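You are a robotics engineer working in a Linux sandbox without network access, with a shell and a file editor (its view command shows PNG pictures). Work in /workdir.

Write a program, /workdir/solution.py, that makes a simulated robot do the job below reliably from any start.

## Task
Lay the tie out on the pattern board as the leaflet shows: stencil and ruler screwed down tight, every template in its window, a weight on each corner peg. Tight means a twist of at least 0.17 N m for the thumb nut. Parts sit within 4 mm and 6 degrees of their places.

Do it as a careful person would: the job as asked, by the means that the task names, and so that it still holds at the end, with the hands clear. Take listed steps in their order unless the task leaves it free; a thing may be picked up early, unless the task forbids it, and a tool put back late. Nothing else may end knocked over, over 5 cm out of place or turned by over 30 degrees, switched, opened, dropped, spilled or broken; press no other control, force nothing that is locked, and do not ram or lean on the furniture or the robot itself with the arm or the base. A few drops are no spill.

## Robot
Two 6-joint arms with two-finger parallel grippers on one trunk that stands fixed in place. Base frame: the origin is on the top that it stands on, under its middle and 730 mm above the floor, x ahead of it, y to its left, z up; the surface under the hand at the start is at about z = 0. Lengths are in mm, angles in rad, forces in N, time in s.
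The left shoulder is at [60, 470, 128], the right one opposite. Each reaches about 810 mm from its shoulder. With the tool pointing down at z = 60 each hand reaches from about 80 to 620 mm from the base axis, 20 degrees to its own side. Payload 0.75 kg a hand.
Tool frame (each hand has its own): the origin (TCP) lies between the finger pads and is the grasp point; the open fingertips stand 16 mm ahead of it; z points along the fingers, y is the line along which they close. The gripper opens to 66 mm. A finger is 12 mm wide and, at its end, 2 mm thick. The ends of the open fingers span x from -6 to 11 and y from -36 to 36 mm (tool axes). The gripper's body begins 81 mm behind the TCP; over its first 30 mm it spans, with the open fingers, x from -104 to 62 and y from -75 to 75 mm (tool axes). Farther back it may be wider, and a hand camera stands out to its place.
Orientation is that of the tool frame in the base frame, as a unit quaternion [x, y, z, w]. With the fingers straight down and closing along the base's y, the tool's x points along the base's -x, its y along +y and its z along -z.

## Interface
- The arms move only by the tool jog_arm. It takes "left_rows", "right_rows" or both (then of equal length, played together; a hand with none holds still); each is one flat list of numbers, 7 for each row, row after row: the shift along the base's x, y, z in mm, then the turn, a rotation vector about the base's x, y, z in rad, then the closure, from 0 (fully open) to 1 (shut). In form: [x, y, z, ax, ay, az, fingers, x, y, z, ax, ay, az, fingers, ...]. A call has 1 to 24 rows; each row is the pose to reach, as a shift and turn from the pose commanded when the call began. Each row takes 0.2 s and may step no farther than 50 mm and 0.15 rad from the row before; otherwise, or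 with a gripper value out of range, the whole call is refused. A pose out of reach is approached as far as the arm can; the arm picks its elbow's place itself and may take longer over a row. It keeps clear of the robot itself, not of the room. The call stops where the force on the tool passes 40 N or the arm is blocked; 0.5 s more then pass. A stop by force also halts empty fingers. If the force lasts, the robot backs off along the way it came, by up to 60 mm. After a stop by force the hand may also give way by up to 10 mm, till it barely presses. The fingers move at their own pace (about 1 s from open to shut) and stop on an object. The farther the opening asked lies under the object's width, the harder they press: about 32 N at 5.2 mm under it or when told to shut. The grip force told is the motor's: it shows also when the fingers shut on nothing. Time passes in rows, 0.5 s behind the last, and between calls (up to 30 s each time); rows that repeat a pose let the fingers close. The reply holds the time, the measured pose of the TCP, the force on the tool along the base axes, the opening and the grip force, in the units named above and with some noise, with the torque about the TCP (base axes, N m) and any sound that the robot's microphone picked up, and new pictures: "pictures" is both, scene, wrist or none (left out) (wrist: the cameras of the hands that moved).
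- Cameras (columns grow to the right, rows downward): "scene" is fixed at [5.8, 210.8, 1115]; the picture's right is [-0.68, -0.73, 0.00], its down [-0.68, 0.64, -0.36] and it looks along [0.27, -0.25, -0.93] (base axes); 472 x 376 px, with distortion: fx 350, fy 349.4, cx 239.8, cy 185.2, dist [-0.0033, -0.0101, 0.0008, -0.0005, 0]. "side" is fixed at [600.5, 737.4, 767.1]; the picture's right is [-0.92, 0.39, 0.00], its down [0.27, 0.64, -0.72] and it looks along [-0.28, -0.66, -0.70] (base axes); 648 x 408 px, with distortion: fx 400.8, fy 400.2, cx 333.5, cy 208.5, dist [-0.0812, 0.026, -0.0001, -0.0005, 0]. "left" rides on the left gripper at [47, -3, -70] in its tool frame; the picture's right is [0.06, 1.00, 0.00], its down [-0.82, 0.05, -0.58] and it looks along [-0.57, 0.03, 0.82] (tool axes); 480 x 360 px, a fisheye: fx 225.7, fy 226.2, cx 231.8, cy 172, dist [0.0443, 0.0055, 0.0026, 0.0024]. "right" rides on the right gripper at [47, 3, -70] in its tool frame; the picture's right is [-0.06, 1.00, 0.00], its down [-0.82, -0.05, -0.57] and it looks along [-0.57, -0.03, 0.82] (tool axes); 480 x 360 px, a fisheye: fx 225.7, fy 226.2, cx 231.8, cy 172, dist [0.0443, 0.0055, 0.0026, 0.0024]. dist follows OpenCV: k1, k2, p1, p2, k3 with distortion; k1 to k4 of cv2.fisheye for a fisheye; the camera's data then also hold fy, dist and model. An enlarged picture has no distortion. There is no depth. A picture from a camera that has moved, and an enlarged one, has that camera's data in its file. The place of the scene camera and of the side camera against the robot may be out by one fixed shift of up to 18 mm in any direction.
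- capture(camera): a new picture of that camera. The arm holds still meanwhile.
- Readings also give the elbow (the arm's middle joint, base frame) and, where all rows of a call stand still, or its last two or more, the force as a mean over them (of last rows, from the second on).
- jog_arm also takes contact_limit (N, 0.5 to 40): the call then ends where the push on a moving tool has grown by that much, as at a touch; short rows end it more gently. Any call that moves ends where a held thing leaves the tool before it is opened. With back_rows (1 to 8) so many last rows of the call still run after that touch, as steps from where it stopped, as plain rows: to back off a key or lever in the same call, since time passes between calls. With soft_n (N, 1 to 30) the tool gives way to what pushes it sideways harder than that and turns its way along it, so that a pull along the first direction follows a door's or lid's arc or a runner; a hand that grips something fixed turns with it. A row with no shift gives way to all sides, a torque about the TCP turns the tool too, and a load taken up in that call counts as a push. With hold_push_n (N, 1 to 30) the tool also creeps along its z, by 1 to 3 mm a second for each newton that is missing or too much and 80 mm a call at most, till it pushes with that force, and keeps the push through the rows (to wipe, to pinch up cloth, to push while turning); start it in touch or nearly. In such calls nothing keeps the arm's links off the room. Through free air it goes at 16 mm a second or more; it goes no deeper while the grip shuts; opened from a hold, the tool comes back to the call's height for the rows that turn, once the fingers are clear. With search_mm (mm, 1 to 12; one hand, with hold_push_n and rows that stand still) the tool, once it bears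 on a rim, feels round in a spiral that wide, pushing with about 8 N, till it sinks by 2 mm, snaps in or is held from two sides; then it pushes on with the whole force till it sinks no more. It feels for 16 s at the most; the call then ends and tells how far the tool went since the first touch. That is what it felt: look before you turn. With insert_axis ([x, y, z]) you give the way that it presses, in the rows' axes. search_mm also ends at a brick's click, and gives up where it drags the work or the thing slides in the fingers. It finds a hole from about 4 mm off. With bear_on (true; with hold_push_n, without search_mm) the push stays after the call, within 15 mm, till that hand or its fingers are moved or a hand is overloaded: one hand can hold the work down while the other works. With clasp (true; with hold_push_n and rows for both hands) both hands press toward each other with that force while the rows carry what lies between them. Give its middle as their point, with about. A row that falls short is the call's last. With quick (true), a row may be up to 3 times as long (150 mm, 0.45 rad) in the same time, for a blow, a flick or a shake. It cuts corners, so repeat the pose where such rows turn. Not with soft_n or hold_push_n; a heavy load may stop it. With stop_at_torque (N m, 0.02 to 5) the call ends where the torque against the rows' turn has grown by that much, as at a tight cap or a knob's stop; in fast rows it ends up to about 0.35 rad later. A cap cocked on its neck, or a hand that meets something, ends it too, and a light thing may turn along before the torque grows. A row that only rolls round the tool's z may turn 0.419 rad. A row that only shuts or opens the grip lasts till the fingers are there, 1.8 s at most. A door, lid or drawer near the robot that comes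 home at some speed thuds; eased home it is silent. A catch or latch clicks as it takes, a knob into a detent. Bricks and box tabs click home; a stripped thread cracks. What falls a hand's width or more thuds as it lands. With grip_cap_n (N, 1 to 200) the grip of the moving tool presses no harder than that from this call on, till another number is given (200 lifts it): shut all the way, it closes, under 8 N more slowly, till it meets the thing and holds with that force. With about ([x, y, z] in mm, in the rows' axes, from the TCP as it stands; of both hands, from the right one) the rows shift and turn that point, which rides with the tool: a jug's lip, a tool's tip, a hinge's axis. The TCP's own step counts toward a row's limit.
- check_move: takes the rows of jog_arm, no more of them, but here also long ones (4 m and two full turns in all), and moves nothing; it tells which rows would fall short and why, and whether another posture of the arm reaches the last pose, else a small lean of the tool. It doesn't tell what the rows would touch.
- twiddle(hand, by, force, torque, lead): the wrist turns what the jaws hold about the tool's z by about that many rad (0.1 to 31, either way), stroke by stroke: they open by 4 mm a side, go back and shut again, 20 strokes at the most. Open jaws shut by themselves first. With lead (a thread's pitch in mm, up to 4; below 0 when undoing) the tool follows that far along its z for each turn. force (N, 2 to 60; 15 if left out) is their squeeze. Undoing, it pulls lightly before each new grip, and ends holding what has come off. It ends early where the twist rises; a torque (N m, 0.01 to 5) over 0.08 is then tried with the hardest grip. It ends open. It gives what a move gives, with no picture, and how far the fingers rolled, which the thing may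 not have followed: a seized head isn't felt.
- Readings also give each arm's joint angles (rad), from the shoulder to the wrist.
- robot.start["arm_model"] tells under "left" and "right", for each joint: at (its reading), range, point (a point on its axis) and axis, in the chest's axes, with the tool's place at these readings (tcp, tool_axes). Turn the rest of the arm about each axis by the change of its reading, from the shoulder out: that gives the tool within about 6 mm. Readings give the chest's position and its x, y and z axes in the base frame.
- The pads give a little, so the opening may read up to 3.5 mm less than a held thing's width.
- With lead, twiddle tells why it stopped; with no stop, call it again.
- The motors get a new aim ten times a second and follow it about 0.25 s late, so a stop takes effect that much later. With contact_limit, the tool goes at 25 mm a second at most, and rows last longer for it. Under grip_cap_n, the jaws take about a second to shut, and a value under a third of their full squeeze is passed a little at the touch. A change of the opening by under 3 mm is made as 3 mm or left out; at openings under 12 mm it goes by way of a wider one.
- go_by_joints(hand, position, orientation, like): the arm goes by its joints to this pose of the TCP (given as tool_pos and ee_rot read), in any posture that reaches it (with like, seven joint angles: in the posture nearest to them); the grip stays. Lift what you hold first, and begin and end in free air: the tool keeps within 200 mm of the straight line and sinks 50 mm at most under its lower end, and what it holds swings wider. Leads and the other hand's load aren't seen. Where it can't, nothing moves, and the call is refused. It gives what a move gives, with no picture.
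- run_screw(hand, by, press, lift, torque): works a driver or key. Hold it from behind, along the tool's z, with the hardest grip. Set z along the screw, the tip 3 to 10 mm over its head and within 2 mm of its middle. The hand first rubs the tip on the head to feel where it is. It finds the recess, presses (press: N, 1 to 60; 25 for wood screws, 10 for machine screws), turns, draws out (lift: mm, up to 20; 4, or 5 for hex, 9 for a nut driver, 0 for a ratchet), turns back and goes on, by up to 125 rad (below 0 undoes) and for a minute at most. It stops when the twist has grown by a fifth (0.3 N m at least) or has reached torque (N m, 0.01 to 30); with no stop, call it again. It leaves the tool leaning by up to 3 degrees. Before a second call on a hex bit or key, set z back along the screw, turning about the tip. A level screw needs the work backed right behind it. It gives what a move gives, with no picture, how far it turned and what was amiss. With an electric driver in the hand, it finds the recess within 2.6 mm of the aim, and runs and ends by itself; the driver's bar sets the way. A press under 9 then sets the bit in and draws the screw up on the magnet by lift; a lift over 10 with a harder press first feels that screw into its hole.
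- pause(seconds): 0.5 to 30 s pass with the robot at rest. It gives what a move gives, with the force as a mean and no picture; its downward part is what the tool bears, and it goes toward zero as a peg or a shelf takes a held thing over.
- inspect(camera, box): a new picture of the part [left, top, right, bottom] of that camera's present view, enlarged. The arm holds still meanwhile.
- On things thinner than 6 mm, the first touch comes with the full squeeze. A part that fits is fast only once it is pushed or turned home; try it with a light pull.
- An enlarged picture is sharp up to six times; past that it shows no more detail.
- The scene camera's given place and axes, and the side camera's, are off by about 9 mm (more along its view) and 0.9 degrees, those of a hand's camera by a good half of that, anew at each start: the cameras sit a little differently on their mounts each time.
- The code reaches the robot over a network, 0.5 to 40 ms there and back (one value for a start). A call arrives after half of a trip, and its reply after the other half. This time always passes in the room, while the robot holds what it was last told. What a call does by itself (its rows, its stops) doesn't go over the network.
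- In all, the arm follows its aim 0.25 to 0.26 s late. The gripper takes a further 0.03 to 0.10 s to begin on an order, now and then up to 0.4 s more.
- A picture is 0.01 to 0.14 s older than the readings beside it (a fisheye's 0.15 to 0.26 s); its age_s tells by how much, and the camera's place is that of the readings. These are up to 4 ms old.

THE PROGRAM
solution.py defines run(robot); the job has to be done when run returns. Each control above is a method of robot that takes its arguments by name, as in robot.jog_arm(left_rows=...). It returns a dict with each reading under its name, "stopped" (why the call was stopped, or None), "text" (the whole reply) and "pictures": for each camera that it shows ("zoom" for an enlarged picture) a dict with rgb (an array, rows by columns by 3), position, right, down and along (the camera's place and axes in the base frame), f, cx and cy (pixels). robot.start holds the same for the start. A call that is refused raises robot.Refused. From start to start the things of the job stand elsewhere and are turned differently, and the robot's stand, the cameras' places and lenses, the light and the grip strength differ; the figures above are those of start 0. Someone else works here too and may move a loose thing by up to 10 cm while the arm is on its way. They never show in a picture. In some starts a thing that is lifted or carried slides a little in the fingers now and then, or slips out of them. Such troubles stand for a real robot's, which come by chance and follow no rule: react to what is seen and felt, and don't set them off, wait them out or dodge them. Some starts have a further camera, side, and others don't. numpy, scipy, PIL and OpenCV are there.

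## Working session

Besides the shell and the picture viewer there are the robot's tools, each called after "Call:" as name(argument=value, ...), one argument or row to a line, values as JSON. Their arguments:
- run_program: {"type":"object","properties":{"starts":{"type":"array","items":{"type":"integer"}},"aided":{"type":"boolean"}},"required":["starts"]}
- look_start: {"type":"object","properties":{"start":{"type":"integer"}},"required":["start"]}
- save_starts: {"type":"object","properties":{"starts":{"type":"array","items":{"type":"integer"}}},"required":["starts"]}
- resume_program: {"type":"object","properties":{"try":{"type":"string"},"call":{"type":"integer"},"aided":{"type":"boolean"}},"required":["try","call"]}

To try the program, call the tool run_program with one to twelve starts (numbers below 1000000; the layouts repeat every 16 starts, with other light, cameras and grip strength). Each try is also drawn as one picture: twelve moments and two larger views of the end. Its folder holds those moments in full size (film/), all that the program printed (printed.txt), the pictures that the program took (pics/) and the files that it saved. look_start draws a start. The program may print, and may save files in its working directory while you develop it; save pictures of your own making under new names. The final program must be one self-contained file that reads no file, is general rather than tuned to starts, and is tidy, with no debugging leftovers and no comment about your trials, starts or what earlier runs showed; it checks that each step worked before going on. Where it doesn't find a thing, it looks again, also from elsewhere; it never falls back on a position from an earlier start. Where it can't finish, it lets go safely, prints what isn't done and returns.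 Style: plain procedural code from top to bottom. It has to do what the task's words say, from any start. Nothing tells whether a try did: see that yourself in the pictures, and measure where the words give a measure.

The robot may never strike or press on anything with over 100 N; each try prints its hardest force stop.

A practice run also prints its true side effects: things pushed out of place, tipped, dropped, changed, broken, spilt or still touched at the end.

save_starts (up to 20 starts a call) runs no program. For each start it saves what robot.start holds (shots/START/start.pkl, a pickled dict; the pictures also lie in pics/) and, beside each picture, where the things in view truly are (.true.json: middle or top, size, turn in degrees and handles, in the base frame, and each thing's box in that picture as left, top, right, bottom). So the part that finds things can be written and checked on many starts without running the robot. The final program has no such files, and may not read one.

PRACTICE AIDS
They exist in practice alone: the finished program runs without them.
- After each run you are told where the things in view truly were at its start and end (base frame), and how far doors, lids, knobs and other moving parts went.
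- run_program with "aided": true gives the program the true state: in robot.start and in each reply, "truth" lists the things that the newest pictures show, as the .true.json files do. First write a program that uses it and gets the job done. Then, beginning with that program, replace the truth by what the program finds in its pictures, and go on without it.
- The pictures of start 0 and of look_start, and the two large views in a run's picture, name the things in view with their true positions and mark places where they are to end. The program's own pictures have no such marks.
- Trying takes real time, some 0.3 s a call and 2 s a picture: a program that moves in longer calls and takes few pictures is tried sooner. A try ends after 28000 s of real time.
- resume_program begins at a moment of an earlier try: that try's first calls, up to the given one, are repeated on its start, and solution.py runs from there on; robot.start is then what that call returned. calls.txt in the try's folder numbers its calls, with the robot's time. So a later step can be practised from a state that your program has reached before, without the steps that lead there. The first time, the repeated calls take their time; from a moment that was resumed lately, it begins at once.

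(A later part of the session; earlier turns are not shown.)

```bash
cd /workdir; sed -n 1,21p runs/024_start7/printed.txt | cut -c1-150; sed -n '/checkpoint p2/,/checkpoint p4/p' runs/024_start7/printed.txt | cut -c1-150 | grep -v "shut" | head -90
```

```text
[5] board in 0.91 626 0.77
[96] spot ruler [232.01  57.98  14.  ] 0.94 331 0.61 0.0 [229.41  35.68   9.02]
[96] spot stencil [364.65 385.55  14.  ] 0.87 335 0.55 0.04 [387.05 407.9    9.01]
[97] spot weight [235.92 221.31  14.  ] 0.91 80 0.73 0.02 [229.32 222.91  17.02]
[104] spot nut [121.2  216.62  14.  ] 0.95 76 0.56 0.0 [121.8  216.98   0.02]
[105] spot nut [171.22 348.64  14.  ] 0.76 105 0.5 90.05 [179.51 348.48  12.2 ]
[110] spot blue [ 466.65 -216.72   14.  ] 1.0 134 0.4 0.03 [ 467.08 -216.14    8.99]
[111] spot orange [ 435.48 -365.73   14.  ] 1.0 73 0.61 0.05 [ 433.7  -373.23    9.03]
[112] spot pink [ 484.49 -283.82   14.  ] 1.0 139 0.5 0.05 [ 484.24 -283.08    8.99]
[113] spot purple [ 307.96 -238.19   14.  ] 0.99 135 0.61 0.02 [ 308.33 -237.76    8.76]
[114] spot red [ 385.96 -290.76   14.  ] 1.0 100 0.41 0.02 [ 386.24 -290.26    8.94]
[115] spot teal [ 386.03 -220.16   14.  ] 0.94 110 0.47 0.04 [ 386.67 -220.79    8.92]
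[116] spot weight [ 233.85 -238.99   14.  ] 0.9 75 0.7 0.01 [ 225.53 -239.38   16.88]
[117] spot weight [ 226.35 -331.35   14.  ] 0.74 98 0.52 0.03 [ 224.76 -328.53   16.89]
[118] spot weight [ 233.41 -146.4    14.  ] 0.15 19 0.11 0.0 [ 232.47 -165.32   16.99]
[119] spot yellow [ 319.99 -411.11   14.  ] 1.0 122 0.54 19.68 [ 322.61 -412.47    4.71]
[123] spot weight [ 386.59 -289.09   14.  ] 0.09 10 0.06 28.29 [ 362.99 -264.68    9.19]
[127] spot weight [ 222.21 -160.52   14.  ] 0.39 13 0.36 26.11 [ 229.67 -146.1    16.81]
[128] spot weight [ 387.   -292.04   14.  ] 0.06 9 0.03 18.75 [ 381.55 -288.65   12.45]
[156] spot weight [ 227.26 -150.06   14.  ] 0.72 98 0.49 0.03 [ 226.35 -148.36   16.91]
checkpoint p0 156
checkpoint p2 212
[212] INSTALL nut left 0.0 False 24.7 0.0
[216] locate nut 0.99 79 0.45 [122.13 217.04  -0.06] [ 0.33  0.07 -0.07] 0.0
[218] at grip [0.33 0.86 0.03 0.22]
[219] closed 23.5 [0.26 1.36 0.04 0.23]
[225] hold 0.79 61 0.43 [-0.05  0.41 -0.08] [-0.01  0.03  0.24]
[225] sighted board 0.78 248 [-0.98  0.09 -0.19] [ 0.09 -0.04  0.02]
[231] tap 3 [ 0.47 -0.52 15.18  0.34 -0.67  0.27] [0.07 0.08 6.94]
[232] down [0.01 0.04 6.83]
[243]   nut 1.0 [-0.22 -0.49  6.37] [([332.0, 135.0, 47.0], 63.0, 0)]
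[247] stroke False [0.39 0.18 0.7 ] 0.49 -2.69 24.0 11.7 0.04  
[250]   nut 0.66 [ 0.04 -0.15  5.73] [([332.0, 135.0, 47.0], 123.0, 0)]
[252] stroke False [ 1.11 -0.27  0.95] 0.61 -2.69 23.8 13.2 0.05  
[255]   nut 0.66 [-0.45 -0.12  4.75] [([331.0, 135.0, 46.0], 174.0, 0)]
[257] stroke False [1.56 0.15 1.05] 0.6 -2.69 24.0 11.1 0.04  
[260]   nut 0.7 [0.21 0.51 4.07] [([331.0, 135.0, 45.0], -133.0, 0)]
[262] stroke False [-0.12 -0.18  0.81] 0.58 -2.69 24.0 11.9 0.06  
[265]   nut 0.7 [-0.27 -0.31  3.26] [([331.0, 135.0, 44.0], -81.0, 0)]
[267] stroke False [ 0.47 -0.06  0.83] 0.57 -2.69 24.0 12.1 0.07  
[270]   nut 0.71 [-0.34 -0.33  2.09] [([331.0, 135.0, 43.0], -30.0, 0)]
[273] stroke False [ 0.69  0.3  -0.17] 0.88 -2.69 24.2 12.0 0.05  
[276]   nut 0.68 [0.15 0.38 1.32] [([331.0, 135.0, 42.0], 24.0, 0)]
[280] stroke False [-0.04 -0.03 -0.01] 1.12 -2.69 24.0 11.2 0.07  
[283]   nut 0.7 [-0.84 -0.3   0.4 ] [([331.0, 135.0, 42.0], 79.0, 0)]
  [285] STOPPED stopped in row 14 (left hand): the torque grew by the amount asked; the commanded pose is now the measured one
[285] stroke False [-6.49 -0.1   1.4 ] 2.43 0.88 21.5 11.3 -0.08 stopped in row 14 (left hand): the torque grew by  
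[288]   nut 0.75 [0.91 1.27 0.32] [([332.0, 135.0, 41.0], 23.0, 0)]
  [292] STOPPED stopped in row 12 (left hand): the torque grew by the amount asked; the commanded pose is now the measured one
[292] stroke True [ 0.46  0.5  -0.  ] 0.28 2.42 23.5 33.3 -0.02 stopped in row 12 (left hand): the torque grew by  
[295]   nut 1.0 [-0.43  0.21  0.41] [([332.0, 135.0, 41.0], 15.0, 0)]
  [298] STOPPED stopped in row 11 (left hand): the torque grew by the amount asked; the commanded pose is now the measured one
[298] stroke True [2.57 0.81 0.04] 0.46 1.64 23.5 32.8 -0.01 stopped in row 11 (left hand): the torque grew by  
[303] sighted board 0.79 142 [ 1.16 -0.43 -0.25] [0.02 0.01 0.19]
[303] verify nut True 0.52 0.95 76 0.52 [-0.12  0.14  0.04] [ 0.01 -0.01 -0.01]
checkpoint p3 303
[303] STAND UP left 14.8 90.05 11.46
[308] locate nut 0.67 94 0.48 [178.88 349.51  11.82] [-0.62  1.03 -0.38] 90.05
[310] at grip [1.43 0.9  0.01 0.19]
[311] closed 23.5 [1.05 0.41 0.02 0.12]
[316] hold 0.68 71 0.47 [-0.06  0.29  0.1 ] [-0.12  0.03 -0.06]
[318] set down [0.17 0.1  0.73]
[325] spot nut [399.22 327.07  14.  ] 0.9 72 0.56 0.02 [400.08 328.31   9.24]
[325] INSTALL nut left 0.51 True 24.7 0.0
[330] locate nut 0.9 72 0.52 [400.89 328.5    9.24] [0.81 0.19 0.01] 0.05
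[332] at grip [0.3  0.34 0.05 0.25]
[333] closed 23.8 [0.37 0.72 0.08 0.3 ]
[338] hold 0.92 72 0.39 [-0.28 -0.15  0.03] [ 0.    0.01 -0.08]
[340] set down [ 0.35 -0.61  0.36]
[343] INSTALL nut right 0.23 False 24.7 0.0
[351] locate nut 0.99 79 0.42 [139.52  -1.01   0.05] [-0.89  0.18 -0.04] 0.02
[356] at grip [1.42 0.13 0.13 0.18]
[357] closed 23.5 [0.94 0.02 0.24 0.33]
[363] hold 0.83 62 0.49 [-0.43 -0.1   0.  ] [ 0.01  0.   -0.09]
[363] sighted board 0.81 261 [ 0.33 -0.22 -0.32] [ 0.13  0.03 -0.1 ]
[367] tap 2 [-0.39  0.09 15.11 -0.27 -0.13  0.34] [-0.72 -0.29  6.46]
[368] down [-0.56 -0.17  6.51]
[378]   nut 0.94 [ 0.16 -0.55  5.78] [([332.0, -55.0, 47.0], -130.0, 0)]
  [381] STOPPED stopped in row 16 (right hand): the torque grew by the amount asked; the commanded pose is now the measured one
[381] stroke False [-0.7   0.53 -4.35] 0.35 -1.91 22.5 11.8 -0.03 stopped in row 16 (right hand): the torque grew by 
[384]   nut 0.98 [ 0.12 -0.39  5.34] [([332.0, -55.0, 47.0], -21.0, 0)]
[387] stroke True [-1.74 -0.27 -0.68] 0.26 2.33 23.5 32.9 0.06  
[395]   nut 0.95 [-0.37 -0.68  5.07] [([332.0, -56.0, 47.0], -43.0, 0)]
[402] stroke False [-0.37  0.51 -0.37] 0.18 -2.69 23.8 12.9 0.04  
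[405]   nut 0.95 [0.2  0.66 4.69] [([331.0, -56.0, 46.0], 8.0, 0)]
[409] stroke False [-0.26  0.45  0.83] 0.22 -2.69 24.0 12.0 0.05  
[412]   nut 0.95 [-0.15  0.01  3.64] [([331.0, -56.0, 45.0], 60.0, 0)]
[414] stroke False [0.02 1.44 1.42] 0.05 -2.69 24.0 12.3 0.06  
[417]   nut 0.99 [0.68 0.54 2.7 ] [([331.0, -56.0, 44.0], 113.0, 0)]
[420] stroke False [-0.95  0.2  -1.42] 0.55 -2.69 24.0 11.9 0.02  
[423]   nut 0.99 [-0.82 -0.74  1.95] [([331.0, -56.0, 43.0], 162.0, 0)]
[426] stroke False [-0.23  0.54  1.17] 0.55 -2.69 24.2 12.4 0.08  
[429]   nut 1.0 [ 0.32 -0.22  1.19] [([332.0, -56.0, 42.0], -146.0, 0)]
[434] stroke False [-0.56 -0.14  0.47] 0.64 -2.69 24.0 11.7 0.11  
[437]   nut 0.96 [-0.15 -0.47  0.21] [([331.0, -56.0, 42.0], -92.0, 0)]
  [439] STOPPED stopped in row 6 (right hand): the torque grew by the amount asked; the commanded pose is now the measured one
[439] stroke False [0.09 0.73 0.86] 0.48 2.0 24.0 12.2 -0.11 stopped in row 6 (right hand): the torque grew by  
[442]   nut 0.99 [-0.24  0.26  0.27] [([331.0, -56.0, 41.0], -132.0, 0)]
[444] stroke True [0.21 0.38 0.75] 0.29 1.52 23.5 32.8 0.29  
[447]   nut 0.78 [-0.27  0.3   0.27] [([331.0, -56.0, 41.0], -139.0, 0)]
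  [449] STOPPED stopped in row 4 (right hand): the torque grew by the amount asked; the commanded pose is now the measured one
[449] stroke True [-0.3   1.28  0.64] 0.17 1.04 23.5 32.7 0.04 stopped in row 4 (right hand): the torque grew by  
[452]   nut 0.95 [-0.51  0.13  0.27] [([331.0, -56.0, 41.0], -140.0, 0)]
  [456] STOPPED stopped in row 3 (right hand): the torque grew by the amount asked; the commanded pose is now the measured one
[456] stroke True [ 0.29 -0.45  0.26] 0.45 0.29 23.5 33.2 -0.05 stopped in row 3 (right hand): the torque grew by  
[461] sighted board 0.79 299 [0.46 0.18 0.33] [ 0.08 -0.05  0.08]
[461] verify nut True 0.51 0.92 74 0.51 [-0.34  0.15  0.02] [ 0.   -0.   -0.05]
checkpoint p4 461
```

```bash
cd /workdir; ls; wc -l dev/p*.py dev/z_log.py; cat dev/b.sh; cat dev/p1_vision.py
```

```text
dev
pics
runs
shots
solution.py
start0
v
  553 dev/p1_vision.py
  299 dev/p2_arm.py
  146 dev/p3_find.py
  323 dev/p4_handle.py
  224 dev/p5_fit.py
   45 dev/p6_run.py
   51 dev/z_log.py
 1641 total
#!/bin/sh
cd /workdir && dev/mk.sh dev/p1_vision.py dev/p2_arm.py dev/p3_find.py dev/p4_handle.py dev/p5_fit.py "$@"
"""Lays the tie out on the pattern board in the leaflet's order.

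Every part is found by fitting its edges in the pictures. The board also serves to calibrate the arms, and each part
is brought to its place by what the hand's camera sees. Lengths are in mm, poses are 4 x 4 matrices.
"""
from types import SimpleNamespace

import cv2
import numpy as np
from numpy.linalg import inv, norm
from scipy.spatial import ConvexHull
from scipy.spatial.transform import Rotation

# ---------------------------------------------------------------- geometry

EX, EY, EZ = np.eye(3)


def unit(v):
    v = np.asarray(v, float)
    return v / (norm(v, axis=-1, keepdims=True) + 1e-12)


def turn(vector):
    return Rotation.from_rotvec(vector).as_matrix()


def turn_of(matrix):
    return Rotation.from_matrix(matrix[:3, :3]).as_rotvec()


def squared(axes):
    u, _, v = np.linalg.svd(np.array(axes, float).T)
    return u @ v


def frame(place=(0, 0, 0), axes=np.eye(3)):
    pose = np.eye(4)
    pose[:3, :3], pose[:3, 3] = axes, place
    return pose


def flat(x, y, z, yaw=0.0):
    return frame((x, y, z), turn(EZ * yaw))


def carried(pose, points):
    return np.asarray(points, float) @ pose[:3, :3].T + pose[:3, 3]


def yaw_of(pose):
    return np.arctan2(pose[1, 0] - pose[0, 1], pose[0, 0] + pose[1, 1])


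def tilt_of(pose):
    return np.arccos(np.clip(pose[2, 2], -1, 1))


def wrapped(angle):
    return (angle + np.pi) % (2 * np.pi) - np.pi


def screw(twist):
    """The motion of a twist (shift, turn), or of many."""
    v, w = twist[..., :3], twist[..., 3:]
    a = norm(w, axis=-1, keepdims=True) + 1e-5
    wv = np.cross(w, v)
    pose = np.zeros(twist.shape[:-1] + (4, 4))
    pose[..., :3, :3] = turn(w)
    pose[..., :3, 3] = v + (1 - np.cos(a)) / a ** 2 * wv + (a - np.sin(a)) / a ** 3 * np.cross(w, wv)
    pose[..., 3, 3] = 1
    return pose


def twist_of(pose):
    w, p = turn_of(pose), pose[:3, 3]
    a = norm(w) + 1e-4
    wp = np.cross(w, p)
    return np.r_[p - wp / 2 + (1 - a / 2 / np.tan(a / 2)) / a ** 2 * np.cross(w, wp), w]


def adjoint(pose):
    """Takes twists from the axes of a pose into those in which the pose is given."""
    axes = pose[:3, :3]
    return np.block([[axes, np.cross(pose[:3, 3], axes.T).T], [np.zeros((3, 3)), axes]])


def doubt(pose, shift, degrees):
    """The covariance of a pose that may be off by so much along and about its own axes."""
    root = adjoint(pose) * np.r_[np.ones(3) * shift, np.ones(3) * np.radians(degrees)]
    return root @ root.T


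def clipped(polygon, normal, level):
    kept = []
    for a, b in zip(polygon, np.roll(polygon, -1, 0)):
        s, t = a @ normal - level, b @ normal - level
        if s <= 0:
            kept.append(a)
        if s * t < 0:
            kept.append(a + (b - a) * s / (s - t))
    return np.array(kept)


def outward(polygon):
    """The side normals of an anticlockwise polygon."""
    sides = np.roll(polygon, -1, 0) - polygon
    return unit(np.c_[sides[:, 1], -sides[:, 0]])


def inset(polygon, gap):
    normals = outward(polygon)
    levels = (normals * polygon).sum(1) - gap
    return np.array([np.linalg.solve(normals[[i - 1, i]], levels[[i - 1, i]]) for i in range(len(polygon))])


def centroid(polygon):
    following = np.roll(polygon, -1, 0)
    areas = polygon[:, 0] * following[:, 1] - polygon[:, 1] * following[:, 0]
    return (polygon + following).T @ areas / 3 / areas.sum()


def rectangle(half_x, half_y, x=0.0, y=0.0):
    return np.array([(1, 1), (-1, 1), (-1, -1), (1, -1)]) * [half_x, half_y] + [x, y]


def circle(radius, x=0.0, y=0.0, sides=28):
    angles = np.arange(sides) * 2 * np.pi / sides
    return np.c_[x + radius * np.cos(angles), y + radius * np.sin(angles)]


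def raised(polygon, *heights):
    return np.vstack([np.c_[polygon, np.full(len(polygon), z)] for z in heights])


# ---------------------------------------------------------------- shapes: edge samples and the bodies that hide them

SHARP, SMOOTH, PRINTED = range(3)
SAMPLE_KEYS = ('point', 'along', 'face', 'other', 'radius', 'kind', 'tint', 'body')


def edge(a, b, face, other, tint, spacing, kind=SHARP, radius=0.0, body=-1):
    """Samples on the edge from a to b between two faces. A rounded edge is kept as the axis of its rounding."""
    a, b, face, other = (np.array(v, float) for v in (a, b, face, other))
    length = norm(b - a)
    count = max(1, int(round(length / spacing)))
    margin = min(0.45, (0.6 + 1.2 * radius) / length)
    steps = margin + (1 - 2 * margin) * (np.arange(count) + 0.5) / count
    points = a + steps[:, None] * (b - a) - radius * (face + other) / (1 + max(face @ other, -0.7))
    values = (unit(b - a), face, other, radius, kind, tint, body)
    shape = {key: np.array([value] * count) for key, value in zip(SAMPLE_KEYS[1:], values)}
    return dict(shape, point=points, hulls=[], plates=[])


def joined(*shapes):
    whole = {key: np.concatenate([shape[key] for shape in shapes]) for key in SAMPLE_KEYS}
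    firsts = np.cumsum([0] + [len(shape['hulls']) for shape in shapes])
    whole['body'] = np.concatenate([np.where(s['body'] < 0, -1, s['body'] + n) for s, n in zip(shapes, firsts)])
    whole['hulls'] = [hull for shape in shapes for hull in shape['hulls']]
    whole['plates'] = [plate for shape in shapes for plate in shape['plates']]
    return whole


def placed(shape, pose):
    moved = dict(shape, point=carried(pose, shape['point']))
    for key in ('along', 'face', 'other'):
        moved[key] = shape[key] @ pose[:3, :3].T
    back = inv(pose)
    moved['hulls'] = [planes @ back for planes in shape['hulls']]
    moved['plates'] = [(into @ back, mask, thickness) for into, mask, thickness in shape['plates']]
    return moved


def only(shape, keep):
    return dict(shape, **{key: shape[key][keep] for key in SAMPLE_KEYS})


def blind(shape):
    """The shape as a thing that hides others but isn't looked for."""
    return only(shape, slice(0))


def solid(corners, tint, spacing, radius=0.0):
    hull = ConvexHull(corners)
    edges = []
    for i, triangle in enumerate(hull.simplices):
        for k, j in enumerate(hull.neighbors[i]):
            face, other = hull.equations[i, :3], hull.equations[j, :3]
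            if j > i and face @ other < 0.9999:
                a, b = corners[np.delete(triangle, k)]
                edges.append(edge(a, b, face, other, tint, spacing, SMOOTH if face @ other > 0.6 else SHARP, radius, 0))
    return dict(joined(*edges), hulls=[np.unique(hull.equations.round(5), axis=0)])


def plate(rim, holes, thickness, tint, spacing):
    """A plate with holes whose underside lies at z = 0."""
    edges = []
    mask = np.zeros((1200, 1200), np.uint8)
    for polygon, sign in [(rim, 1)] + [(hole, -1) for hole in holes]:
        cv2.fillPoly(mask, [np.round((polygon * 4 + 600) * 16).astype(np.int32)], int(sign > 0), shift=4)
        for a, b, normal in zip(polygon, np.roll(polygon, -1, 0), outward(polygon) * sign):
            step = spacing if sign > 0 else spacing / 2
            edges.append(edge([*a, thickness], [*b, thickness], EZ, [*normal, 0], tint, step))
            edges.append(edge([*a, 0], [*b, 0], -EZ, [*normal, 0], tint, step))
    return dict(joined(*edges), plates=[(np.eye(4), cv2.erode(mask, np.ones((3, 3))), thickness)])


def printed(points, z, tint, spacing, closed=True):
    pairs = list(zip(points, np.roll(points, -1, 0)))[:None if closed else -1]
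    return joined(*[edge([*a, z], [*b, z], EZ, EZ, tint, spacing, PRINTED) for a, b in pairs])


def crossed(shape, eye, ends, own=None):
    """Which of the sight lines from the eye to these points pass through the shape."""
    hit = np.zeros(len(ends), bool)
    for number, planes in enumerate(shape['hulls']):
        start, slope = planes[:, :3] @ eye + planes[:, 3], (ends - eye) @ planes[:, :3].T
        with np.errstate(divide='ignore', invalid='ignore'):
            cut = -start / slope
        enters, leaves = np.where(slope < 0, cut, 0).max(1), np.where(slope >= 0, cut, 0.999).min(1)
        hit |= (enters < np.minimum(leaves, 0.999)) & (True if own is None else own != number)
    for into, mask, thickness in shape['plates']:
        start, slope = carried(into, eye), (ends - eye) @ into[:3, :3].T
        for z in (0, thickness):
            cut = (z - start[2]) / (slope[:, 2] + 1e-9)
            cell = np.clip(np.round((start[:2] + cut[:, None] * slope[:, :2]) * 4 + 600), 0, 1199).astype(int)
            hit |= (cut > 0) & (cut < 0.999) & (mask[cell[:, 1], cell[:, 0]] > 0)
    return hit


# ---------------------------------------------------------------- the parts

MAT_TOP, BOARD_TOP, STENCIL_THICK, RULER_THICK = 9.0, 24.8, 4.0, 5.0
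STUD_HIGH, PEG_HIGH, NUT_HIGH, NUT_SEAT, WEIGHT_THICK, HANDLE_TOP = 21.2, 13.2, 15.0, 9.0, 5.0, 24.0
STUDS = [(-63.0, 95.0), (-63.0, -95.0)]
PEGS = [(75.0, 158.0), (75.0, -158.0), (-75.0, 158.0), (-75.0, -158.0)]
TIE_AXIS = np.array([22.0, 0.0])
TIE = np.array([(21, 100), (-21, 100), (-12, 64), (-31, -66), (0, -103), (31, -66), (12, 64)], float)
COLLAR = np.array([(27, 103), (19.5, 72), (54, 58), (43, 100)])
CUT = np.array([0.45, 1.0])
STENCIL_HANDLE = (-21.0, 0.0)
NUT_HEAD, NUT_COLLAR = raised(circle(12.43), 5, NUT_HIGH), raised(circle(7), 0, 5)
PAD_X, TIP = 3.1, 17.8


def blade(upper, lower):
    return clipped(clipped(TIE[2:], CUT, upper), -CUT, -lower)


WINDOWS = {name: polygon + TIE_AXIS for name, polygon in {
    'red': TIE[[0, 1, 2, 6]], 'blue': blade(200, 24), 'yellow': blade(24, -15), 'purple': blade(-15, -54),
    'orange': blade(-54, -200), 'teal': COLLAR, 'pink': (COLLAR * [-1, 1])[::-1]}.items()}
OPENINGS = [TIE + TIE_AXIS, WINDOWS['teal'], WINDOWS['pink']]


def template_shape(colour, a=0.44, b=0.8, c=0.0, d=1.0, e=0.0):
    window = WINDOWS[colour]
    return joined(solid(raised(inset(window, a) - centroid(window), 0, 8), colour, 1.5, b),
                  solid(raised(rectangle(7 - c, 5 - c), 4, HANDLE_TOP - e), colour, 0.8, d))


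def board_shape():
    slab = solid(raised(rectangle(110, 190), -15, 0), 'pale', 5.0, 0.5)
    pegs = [solid(np.vstack([raised(circle(8, *at), 0, PEG_HIGH - 3), raised(circle(5.6, *at), PEG_HIGH)]), 'wood', 3.0)
            for at in PEGS]
    studs = [blind(solid(raised(circle(3.3, *at, sides=8), 0, STUD_HIGH), 'steel', 9.0)) for at in STUDS]
    cuts = [WINDOWS['red'][2:], WINDOWS['yellow'][[0, -1]], WINDOWS['purple'][[0, -1]], WINDOWS['orange'][[0, -1]],
            np.array([(0, 100), (0, -188)]) + TIE_AXIS]
    lines = [printed(polygon, 0, 'ink', 4.0) for polygon in OPENINGS] + [printed(c, 0, 'ink', 4.0, False) for c in cuts]
    return joined(only(slab, slab['point'][:, 2] > -1), *pegs, *studs, *lines)


def stencil_shape():
    holes = [circle(3.4, *at, sides=12) for at in STUDS]
    handle = solid(raised(rectangle(6, 16, *STENCIL_HANDLE), 2, HANDLE_TOP), 'green', 9.0, 1.0)
    return joined(plate(rectangle(88, 120), OPENINGS + holes, STENCIL_THICK, 'green', 5.0), blind(handle))


def ruler_shape():
    holes = [circle(3.4, 0, y, sides=12) for _, y in STUDS]
    stripe = plate(rectangle(15, 113), [rectangle(12, 110)], 0.02, 'stripe', 4.0)
    return joined(plate(rectangle(22.5, 120), holes, RULER_THICK, 'pale', 5.0), placed(stripe, frame(EZ * RULER_THICK)))


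def nut_shape():
    bore = plate(circle(12.3), [circle(3.25, sides=12)], NUT_HIGH, 'brass', 2.0)
    bore = only(dict(bore, plates=[]), norm(bore['point'][:, :2], axis=1) < 5)
    return joined(solid(NUT_HEAD, 'brass', 1.5), solid(NUT_COLLAR, 'brass', 1.5), bore)


def finger_shape(opening):
    """The outlines of both fingers in the tool frame, and their bodies with a little to spare."""
    pieces = []
    for side in (-1, 1):
        def at(*points):
            return (np.array(points, float) + [PAD_X, opening / 2, 0]) * [1, side, 1] + EZ * (TIP - 16)
        near, far, far_end, outer, outer_end = at((4.9, 0, 16), (-4.9, 0, 16), (-27.2, 6.2, -45), (4.9, 1.8, 16), (14.2, 22, -30))
        pieces.append(edge(near, far, -side * EY, EZ, 'dark', 1.0))
        pieces.append(edge(far, far_end, -side * EY, -EX + 0.37 * EZ, 'dark', 2.0))
        pieces.append(edge(outer, outer_end, EX + 0.2 * EZ, side * EY + 0.44 * EZ, 'dark', 1.5))
        blade_ = at((5.6, -0.7, 16.6), (-5.6, -0.7, 16.6), (5.6, 2.6, 16.6), (-5.6, 2.6, 16.6),
                    (-34, 7, -62), (22, 7, -62), (22, 37, -62), (-34, 37, -62))
        root = at(*[(x, y, z) for x, z in ((13, -36), (21, -43), (25, -55), (22, -80), (-20, -80)) for y in (6, 45)])
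        pieces += [blind(solid(blade_, 'dark', 50.0)), blind(solid(root, 'dark', 50.0))]
    return joined(*pieces)


SHAPES = {colour: template_shape(colour) for colour in WINDOWS}
SHAPES.update(board=board_shape(), stencil=stencil_shape(), ruler=ruler_shape(), nut=nut_shape(),
              weight=plate(circle(24.8), [circle(9, sides=16)], WEIGHT_THICK, 'steel', 2.5))
SHAPES['fallen nut'] = SHAPES['nut']
SHAPES['nut'] = only(SHAPES['nut'], SHAPES['nut']['point'][:, 2] > NUT_HIGH - 0.1)

# ---------------------------------------------------------------- pictures

# Hue, its tolerance, and the least and greatest strength, in the plane of log(red / green) and log(blue / green).
TINTS = {'blue': (123, 24, 0.27, 9), 'purple': (58, 17, 0.3, 9), 'pink': (25, 15, 0.24, 9), 'red': (-4, 15, 0.5, 9),
         'orange': (-47, 15, 0.56, 9), 'yellow': (-80, 13, 0.58, 9), 'brass': (-75, 16, 0.62, 9),
         'teal': (177, 28, 0.28, 9), 'green': (-128, 30, 0.125, 0.7), 'stripe': (-115, 25, 0.3, 9),
         'wood': (-58, 22, 0.2, 1.0)}
NO_FIT = {'told': np.zeros((6, 6)), 'share': 0.0, 'count': 0, 'merit': 0.0}


def ramp(value, middle, width):
    return np.clip(0.5 + (value - middle) / width, 0, 1)


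def likeness(rgb, tint):
    """How well white-balanced colours agree with a tint, from 0 to 1."""
    level = rgb.mean(-1)
    if tint == 'dark':
        return 1 - ramp(level, 85, 70)
    logs = np.log(np.maximum(rgb, 0) + 8)
    a, b = logs[..., 0] - logs[..., 1], logs[..., 2] - logs[..., 1]
    strength = np.hypot(a, b)
    if tint in ('pale', 'steel', 'ink'):
        return (1 - ramp(strength, 0.19, 0.1)) * ramp(level, 105 if tint == 'pale' else 75, 70)
    hue, tolerance, least, most = TINTS[tint]
    off = np.abs(wrapped(np.arctan2(b, a) - np.radians(hue)))
    return ((1 - ramp(np.degrees(off), tolerance, 0.6 * tolerance)) * ramp(strength, least, 0.5 * least)
            * (1 - ramp(strength, most, 0.3 * most)) * ramp(level, 14, 12))


def white_of(rgb):
    """The colour cast of a picture, from its bright and nearly neutral pixels."""
    logs = np.log(cv2.blur(rgb, (3, 3))[::3, ::3].reshape(-1, 3) + 8.0)
    cast = (logs - logs[:, 1:2])[(logs[:, 1] > 4.8) & (logs.max(1) < 5.52)]
    cast = cast[np.abs(cast - [0.08, 0, -0.06]).max(1) < 0.16]
    return np.exp(np.median(cast, 0) if len(cast) > 50 else [0.08, 0, -0.06]).astype(np.float32)


def read_pose(picture):
    return frame(picture['position'], squared([picture['right'], picture['down'], picture['along']]))


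def prepared(picture, white, blockers=()):
    """A picture ready for fitting. The blockers are shapes in the camera's axes that may hide what is looked for."""
    image = cv2.GaussianBlur(picture['rgb'].astype(np.float32) / white, (0, 0), 0.7)
    return dict(picture, image=image, blockers=list(blockers), maps={})


def project(view, points):
    x, y, z = points[..., 0], points[..., 1], points[..., 2]
    if view.get('model') == 'fisheye':
        k, r = view['dist'], np.hypot(x, y) + 1e-9
        angle = np.arctan2(r, z)
        square = np.minimum(angle ** 2, 2.5)
        scale = angle * (1 + square * (k[0] + square * (k[1] + square * (k[2] + square * k[3])))) / r
    else:
        scale = 1 / np.maximum(z, 1e-3)
        if view.get('model') == 'radial':
            square = np.minimum((x * x + y * y) * scale ** 2, 2.0)
            scale = scale * (1 + square * (view['dist'][0] + square * view['dist'][1]))
    return np.stack([view['f'] * x * scale + view['cx'], view.get('fy', view['f']) * y * scale + view['cy']], -1)


def sight(view, pixels):
    """The directions in which pixels look, in the camera's axes."""
    wanted = (np.asarray(pixels, float) - [view['cx'], view['cy']]) / view['f']
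    guess = wanted.copy()
    for _ in range(8):
        r = norm(guess, axis=-1, keepdims=True) + 1e-9
        angle = r if view.get('model') == 'fisheye' else np.arctan(r)
        rays = np.concatenate([np.sin(angle) * guess / r, np.cos(angle)], -1)
        guess = guess + 0.85 * (wanted - (project(view, rays) - [view['cx'], view['cy']]) / view['f'])
    return rays


def inside(view, pixels, margin=5):
    rows, columns = view['image'].shape[:2]
    x, y = pixels[..., 0], pixels[..., 1]
    within = (x > margin) & (x < columns - 1 - margin) & (y > margin) & (y < rows - 1 - margin)
    if view.get('model') == 'fisheye':
        within &= np.hypot(x - view['cx'], y - view['cy']) < 1.08 * view['f'] - margin
    return within


def sampled(image, pixels):
    pixels = np.clip(pixels, -9, 4000).astype(np.float32)
    return cv2.remap(image, pixels[..., 0], pixels[..., 1], cv2.INTER_LINEAR)


def outline(view, shape, pose, most=700):
    """The edge samples that the camera can see of a shape at this pose (in the camera's axes)."""
    eye = inv(pose)[:3, 3]
    back = unit(eye - shape['point'])
    front, other = (shape['face'] * back).sum(1), (shape['other'] * back).sum(1)
    rim = (front > 0) != (other > 0)
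    slant = np.where(rim, np.maximum(front, other), np.minimum(front, other))
    glossy = np.isin(shape['tint'], ['brass', *WINDOWS])
    keep = rim | (shape['kind'] != SMOOTH) & (slant > np.where(glossy, 0, 0.17))
    keep &= inside(view, project(view, carried(pose, shape['point'])))
    part, back, rim, mirror = only(shape, keep), back[keep], rim[keep], (glossy * (1 - ramp(slant, 0.5, 0.3)))[keep]
    between = unit(part['face'] + part['other'])
    across = unit(np.cross(part['along'], back))
    across *= np.where((across * between).sum(1, keepdims=True) < 0, -1, 1)
    points = part['point'] + part['radius'][:, None] * np.where(rim[:, None], across, between)
    seen = carried(pose, points)
    free = ~crossed(shape, eye, points + 0.3 * back, part['body'])
    for blocker in view['blockers']:
        free &= ~crossed(blocker, np.zeros(3), seen * 0.995)
    chosen = np.flatnonzero(free)
    chosen = chosen[np.linspace(0, len(chosen) - 1, min(most, len(chosen))).astype(int)]
    seen, pixels = seen[chosen], project(view, seen[chosen])
    tangent = unit(project(view, seen + 0.05 * part['along'][chosen] @ pose[:3, :3].T) - pixels)
    normal = np.c_[tangent[:, 1], -tangent[:, 0]]
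    beside = project(view, seen + 0.05 * across[chosen] @ pose[:3, :3].T) - pixels
    normal *= np.where((normal * beside).sum(1, keepdims=True) < 0, -1, 1)
    return {'point': seen, 'pixel': pixels, 'normal': normal, 'tint': part['tint'][chosen], 'rim': rim[chosen],
            'mirror': mirror[chosen],
            'printed': part['kind'][chosen] == PRINTED, 'handle': (part['body'][chosen] == 1) & np.isin(part['tint'][chosen], list(WINDOWS))}


def edge_candidates(view, line, reach):
    """For each sample, the places along its normal where the picture has an edge, and how well each suits it."""
    steps = np.arange(-reach - 4, reach + 4.1, 1.0)
    tangent = np.c_[-line['normal'][:, 1], line['normal'][:, 0]]
    track = line['pixel'][:, None] + steps[:, None] * line['normal'][:, None]
    rgb = sum(sampled(view['image'], track + shift * tangent[:, None]) for shift in (-1.2, 0, 1.2)) / 3
    level = rgb[..., :2].mean(-1)

    def at(values, shift):
        return values[:, 3 + shift:values.shape[1] - 3 + shift]

    ridge = (at(level, -2) + at(level, 2)) / 2 - at(level, 0)
    power = np.where(line['printed'][:, None], ridge, norm(at(rgb, 1) - at(rgb, -1), axis=-1))
    suits = np.zeros_like(power)
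    for tint in np.unique(line['tint']):
        rows = line['tint'] == tint
        like, tone = likeness(rgb[rows], tint), level[rows]
        within, beyond = np.maximum(at(like, -2), at(like, -3)), np.minimum(at(like, 2), at(like, 3))
        lighter = ramp(at(tone, -2) - at(tone, 2), 0, 8)
        if tint == 'ink':
            fit = np.minimum(at(like, -3), at(like, 3)) * ramp(np.minimum(at(tone, -3), at(tone, 3)) - at(tone, 0), 2, 3)
        elif tint == 'dark':
            fit = within * (1 - lighter)
        elif tint == 'pale':
            fit = within * (0.3 + 0.7 * lighter)
        elif tint == 'steel':
            fit = np.maximum(within, beyond)
        elif tint == 'brass':
            fit = np.maximum(within, beyond) - 0.5 * np.minimum(within, beyond)
        else:
            mirror = line['mirror'][rows, None]
            fit = np.where(line['rim'][rows, None], (within + 0.6 * mirror * (1 - within)) * (1 - 0.85 * beyond),
                           within * (0.4 * beyond + 0.8 * mirror * (1 - beyond)))
        suits[rows] = fit
    left, middle, right = power[:, :-2], power[:, 1:-1], power[:, 2:]
    peak = (middle > left) & (middle >= right) & (middle > 2)
    offsets = steps[4:-4] + np.clip(0.5 * (left - right) / np.minimum(left - 2 * middle + right, -1e-6), -1, 1)
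    enough = np.where(line['printed'][:, None], 5.0, 16.0)
    return offsets, peak * suits[:, 1:-1] * middle ** 2 / (middle ** 2 + enough ** 2) * inside(view, track[:, 4:-4], 3)


def fit(view, shape, pose, spread, reach=8, start=None):
    """Fits a shape to a picture, from an expected pose in the camera's axes and its covariance.

    Gives the pose, what the picture tells of it (an information matrix), the share of the outline that is matched,
    and the number of matched samples.
    """
    expected, firmness = pose, inv(spread)
    pose = pose if start is None else start
    result = dict(NO_FIT, pose=pose)
    for span in [r for r in (40, 24, 14, 8) if r < reach * 0.8] * (reach > 8) + [5, 4][reach < 6:] + [3]:
        span = reach if result['count'] == 0 else span
        line = outline(view, shape, pose)
        if len(line['point']) < 8:
            return dict(NO_FIT, pose=pose)
        offsets, merit = edge_candidates(view, line, span)
        slope = np.stack([((project(view, line['point'] + 0.02 * e) - line['pixel']) * line['normal']).sum(1) / 0.02
                          for e in np.eye(3)], -1)
        slope = np.c_[slope, np.cross(line['point'], slope)]
        strayed, step, rows = twist_of(pose @ inv(expected)), np.zeros(6), np.arange(len(slope))
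        grain = max(1.0, 0.2 * view['f'] / norm(line['point'], axis=1).mean())
        worth = min(1.0, 60 / len(rows)) / (0.5 * grain) ** 2
        for width in np.geomspace(max(span * 0.6, grain), max(span * 0.15, 0.7 * grain), 6):
            pull = merit * np.exp(-0.5 * ((offsets - (slope @ step)[:, None]) / width) ** 2)
            best = pull.argmax(1)
            weight = pull[rows, best]
            told = worth * (slope.T * weight) @ slope
            step = np.linalg.solve(told + firmness, worth * slope.T @ (weight * offsets[rows, best]) - firmness @ strayed)
        pose = screw(step) @ pose
        matched = (merit * (np.abs(offsets - (slope @ step)[:, None]) < 1.5 * grain)).max(1) > 0.3
        telling = (line['rim'] | line['printed'] | np.isin(line['tint'], ('brass', 'steel'))) & ~line['handle']
        result = {'pose': pose, 'told': told, 'count': max(1, int(matched.sum())),
                  'share': matched[telling].sum() / max(8, telling.sum()), 'merit': weight.mean()}
    return result


def tint_map(view, tint, blur):
    """Slopes of a picture's likeness to a tint; for ink, the closeness of a thin dark line."""
    if (tint, 0) not in view['maps']:
        like = likeness(view['image'], tint)
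        if tint == 'ink':
            level = view['image'][..., :2].mean(-1)
            dip = cv2.morphologyEx(level, cv2.MORPH_BLACKHAT, np.ones((5, 5)))
            like = ramp(dip, 12, 14) * cv2.erode(cv2.dilate(like, np.ones((5, 5))), np.ones((9, 9)))
        view['maps'][tint, 0] = like.astype(np.float32)
    if blur and (tint, blur) not in view['maps']:
        soft = cv2.GaussianBlur(view['maps'][tint, 0], (0, 0), blur) * blur
        view['maps'][tint, blur] = soft if tint == 'ink' else np.dstack(np.gradient(soft)[::-1]) * 2.5
    return view['maps'][tint, blur]


def agreement(view, line, motions, blur):
    """How well an outline lies on the picture's edges after each of many motions."""
    pixels = project(view, line['point'] @ motions[:, :3, :3].transpose(0, 2, 1) + motions[:, None, :3, 3])
    total = np.zeros(len(motions))
    for tint in np.unique(line['tint']):
        rows = (line['tint'] == tint) & (line['rim'] | (tint == 'ink'))
        if rows.any():
            values = sampled(tint_map(view, tint, blur), pixels[:, rows])
            total += (np.minimum(values, 0.6) if tint == 'ink' else -(values * line['normal'][rows]).sum(-1)).sum(1)
    return total


def search(view, shape, pose, spread, tries=3):
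    """Like fit, for a pose that may be far off: tries many poses and narrows them down before fitting."""
    random = np.random.default_rng(0)
    line = outline(view, shape, pose, 160)
    if len(line['point']) < 8:
        return dict(NO_FIT, pose=pose)
    root = np.linalg.cholesky(spread + 1e-12 * np.eye(6))
    kept = np.zeros((1, 6))
    for count, scale, blur in ((6000, 1.2, 7), (2500, 0.35, 4), (2000, 0.15, 2)):
        trial = kept[random.integers(len(kept), size=count)] + scale * random.normal(size=(count, 6))
        motions = screw(trial @ root.T)
        score = agreement(view, line, motions, blur) - 0.002 * len(line['point']) * (trial ** 2).sum(1)
        order = np.argsort(-score)[:40]
        kept = trial[order]
    fits = [fit(view, shape, pose, spread, 8, motions[i] @ pose) for i in order[[0, 4, 15, 30][:tries]]]
    return max(fits, key=lambda found: found['share'] * np.sqrt(found['count']))
```

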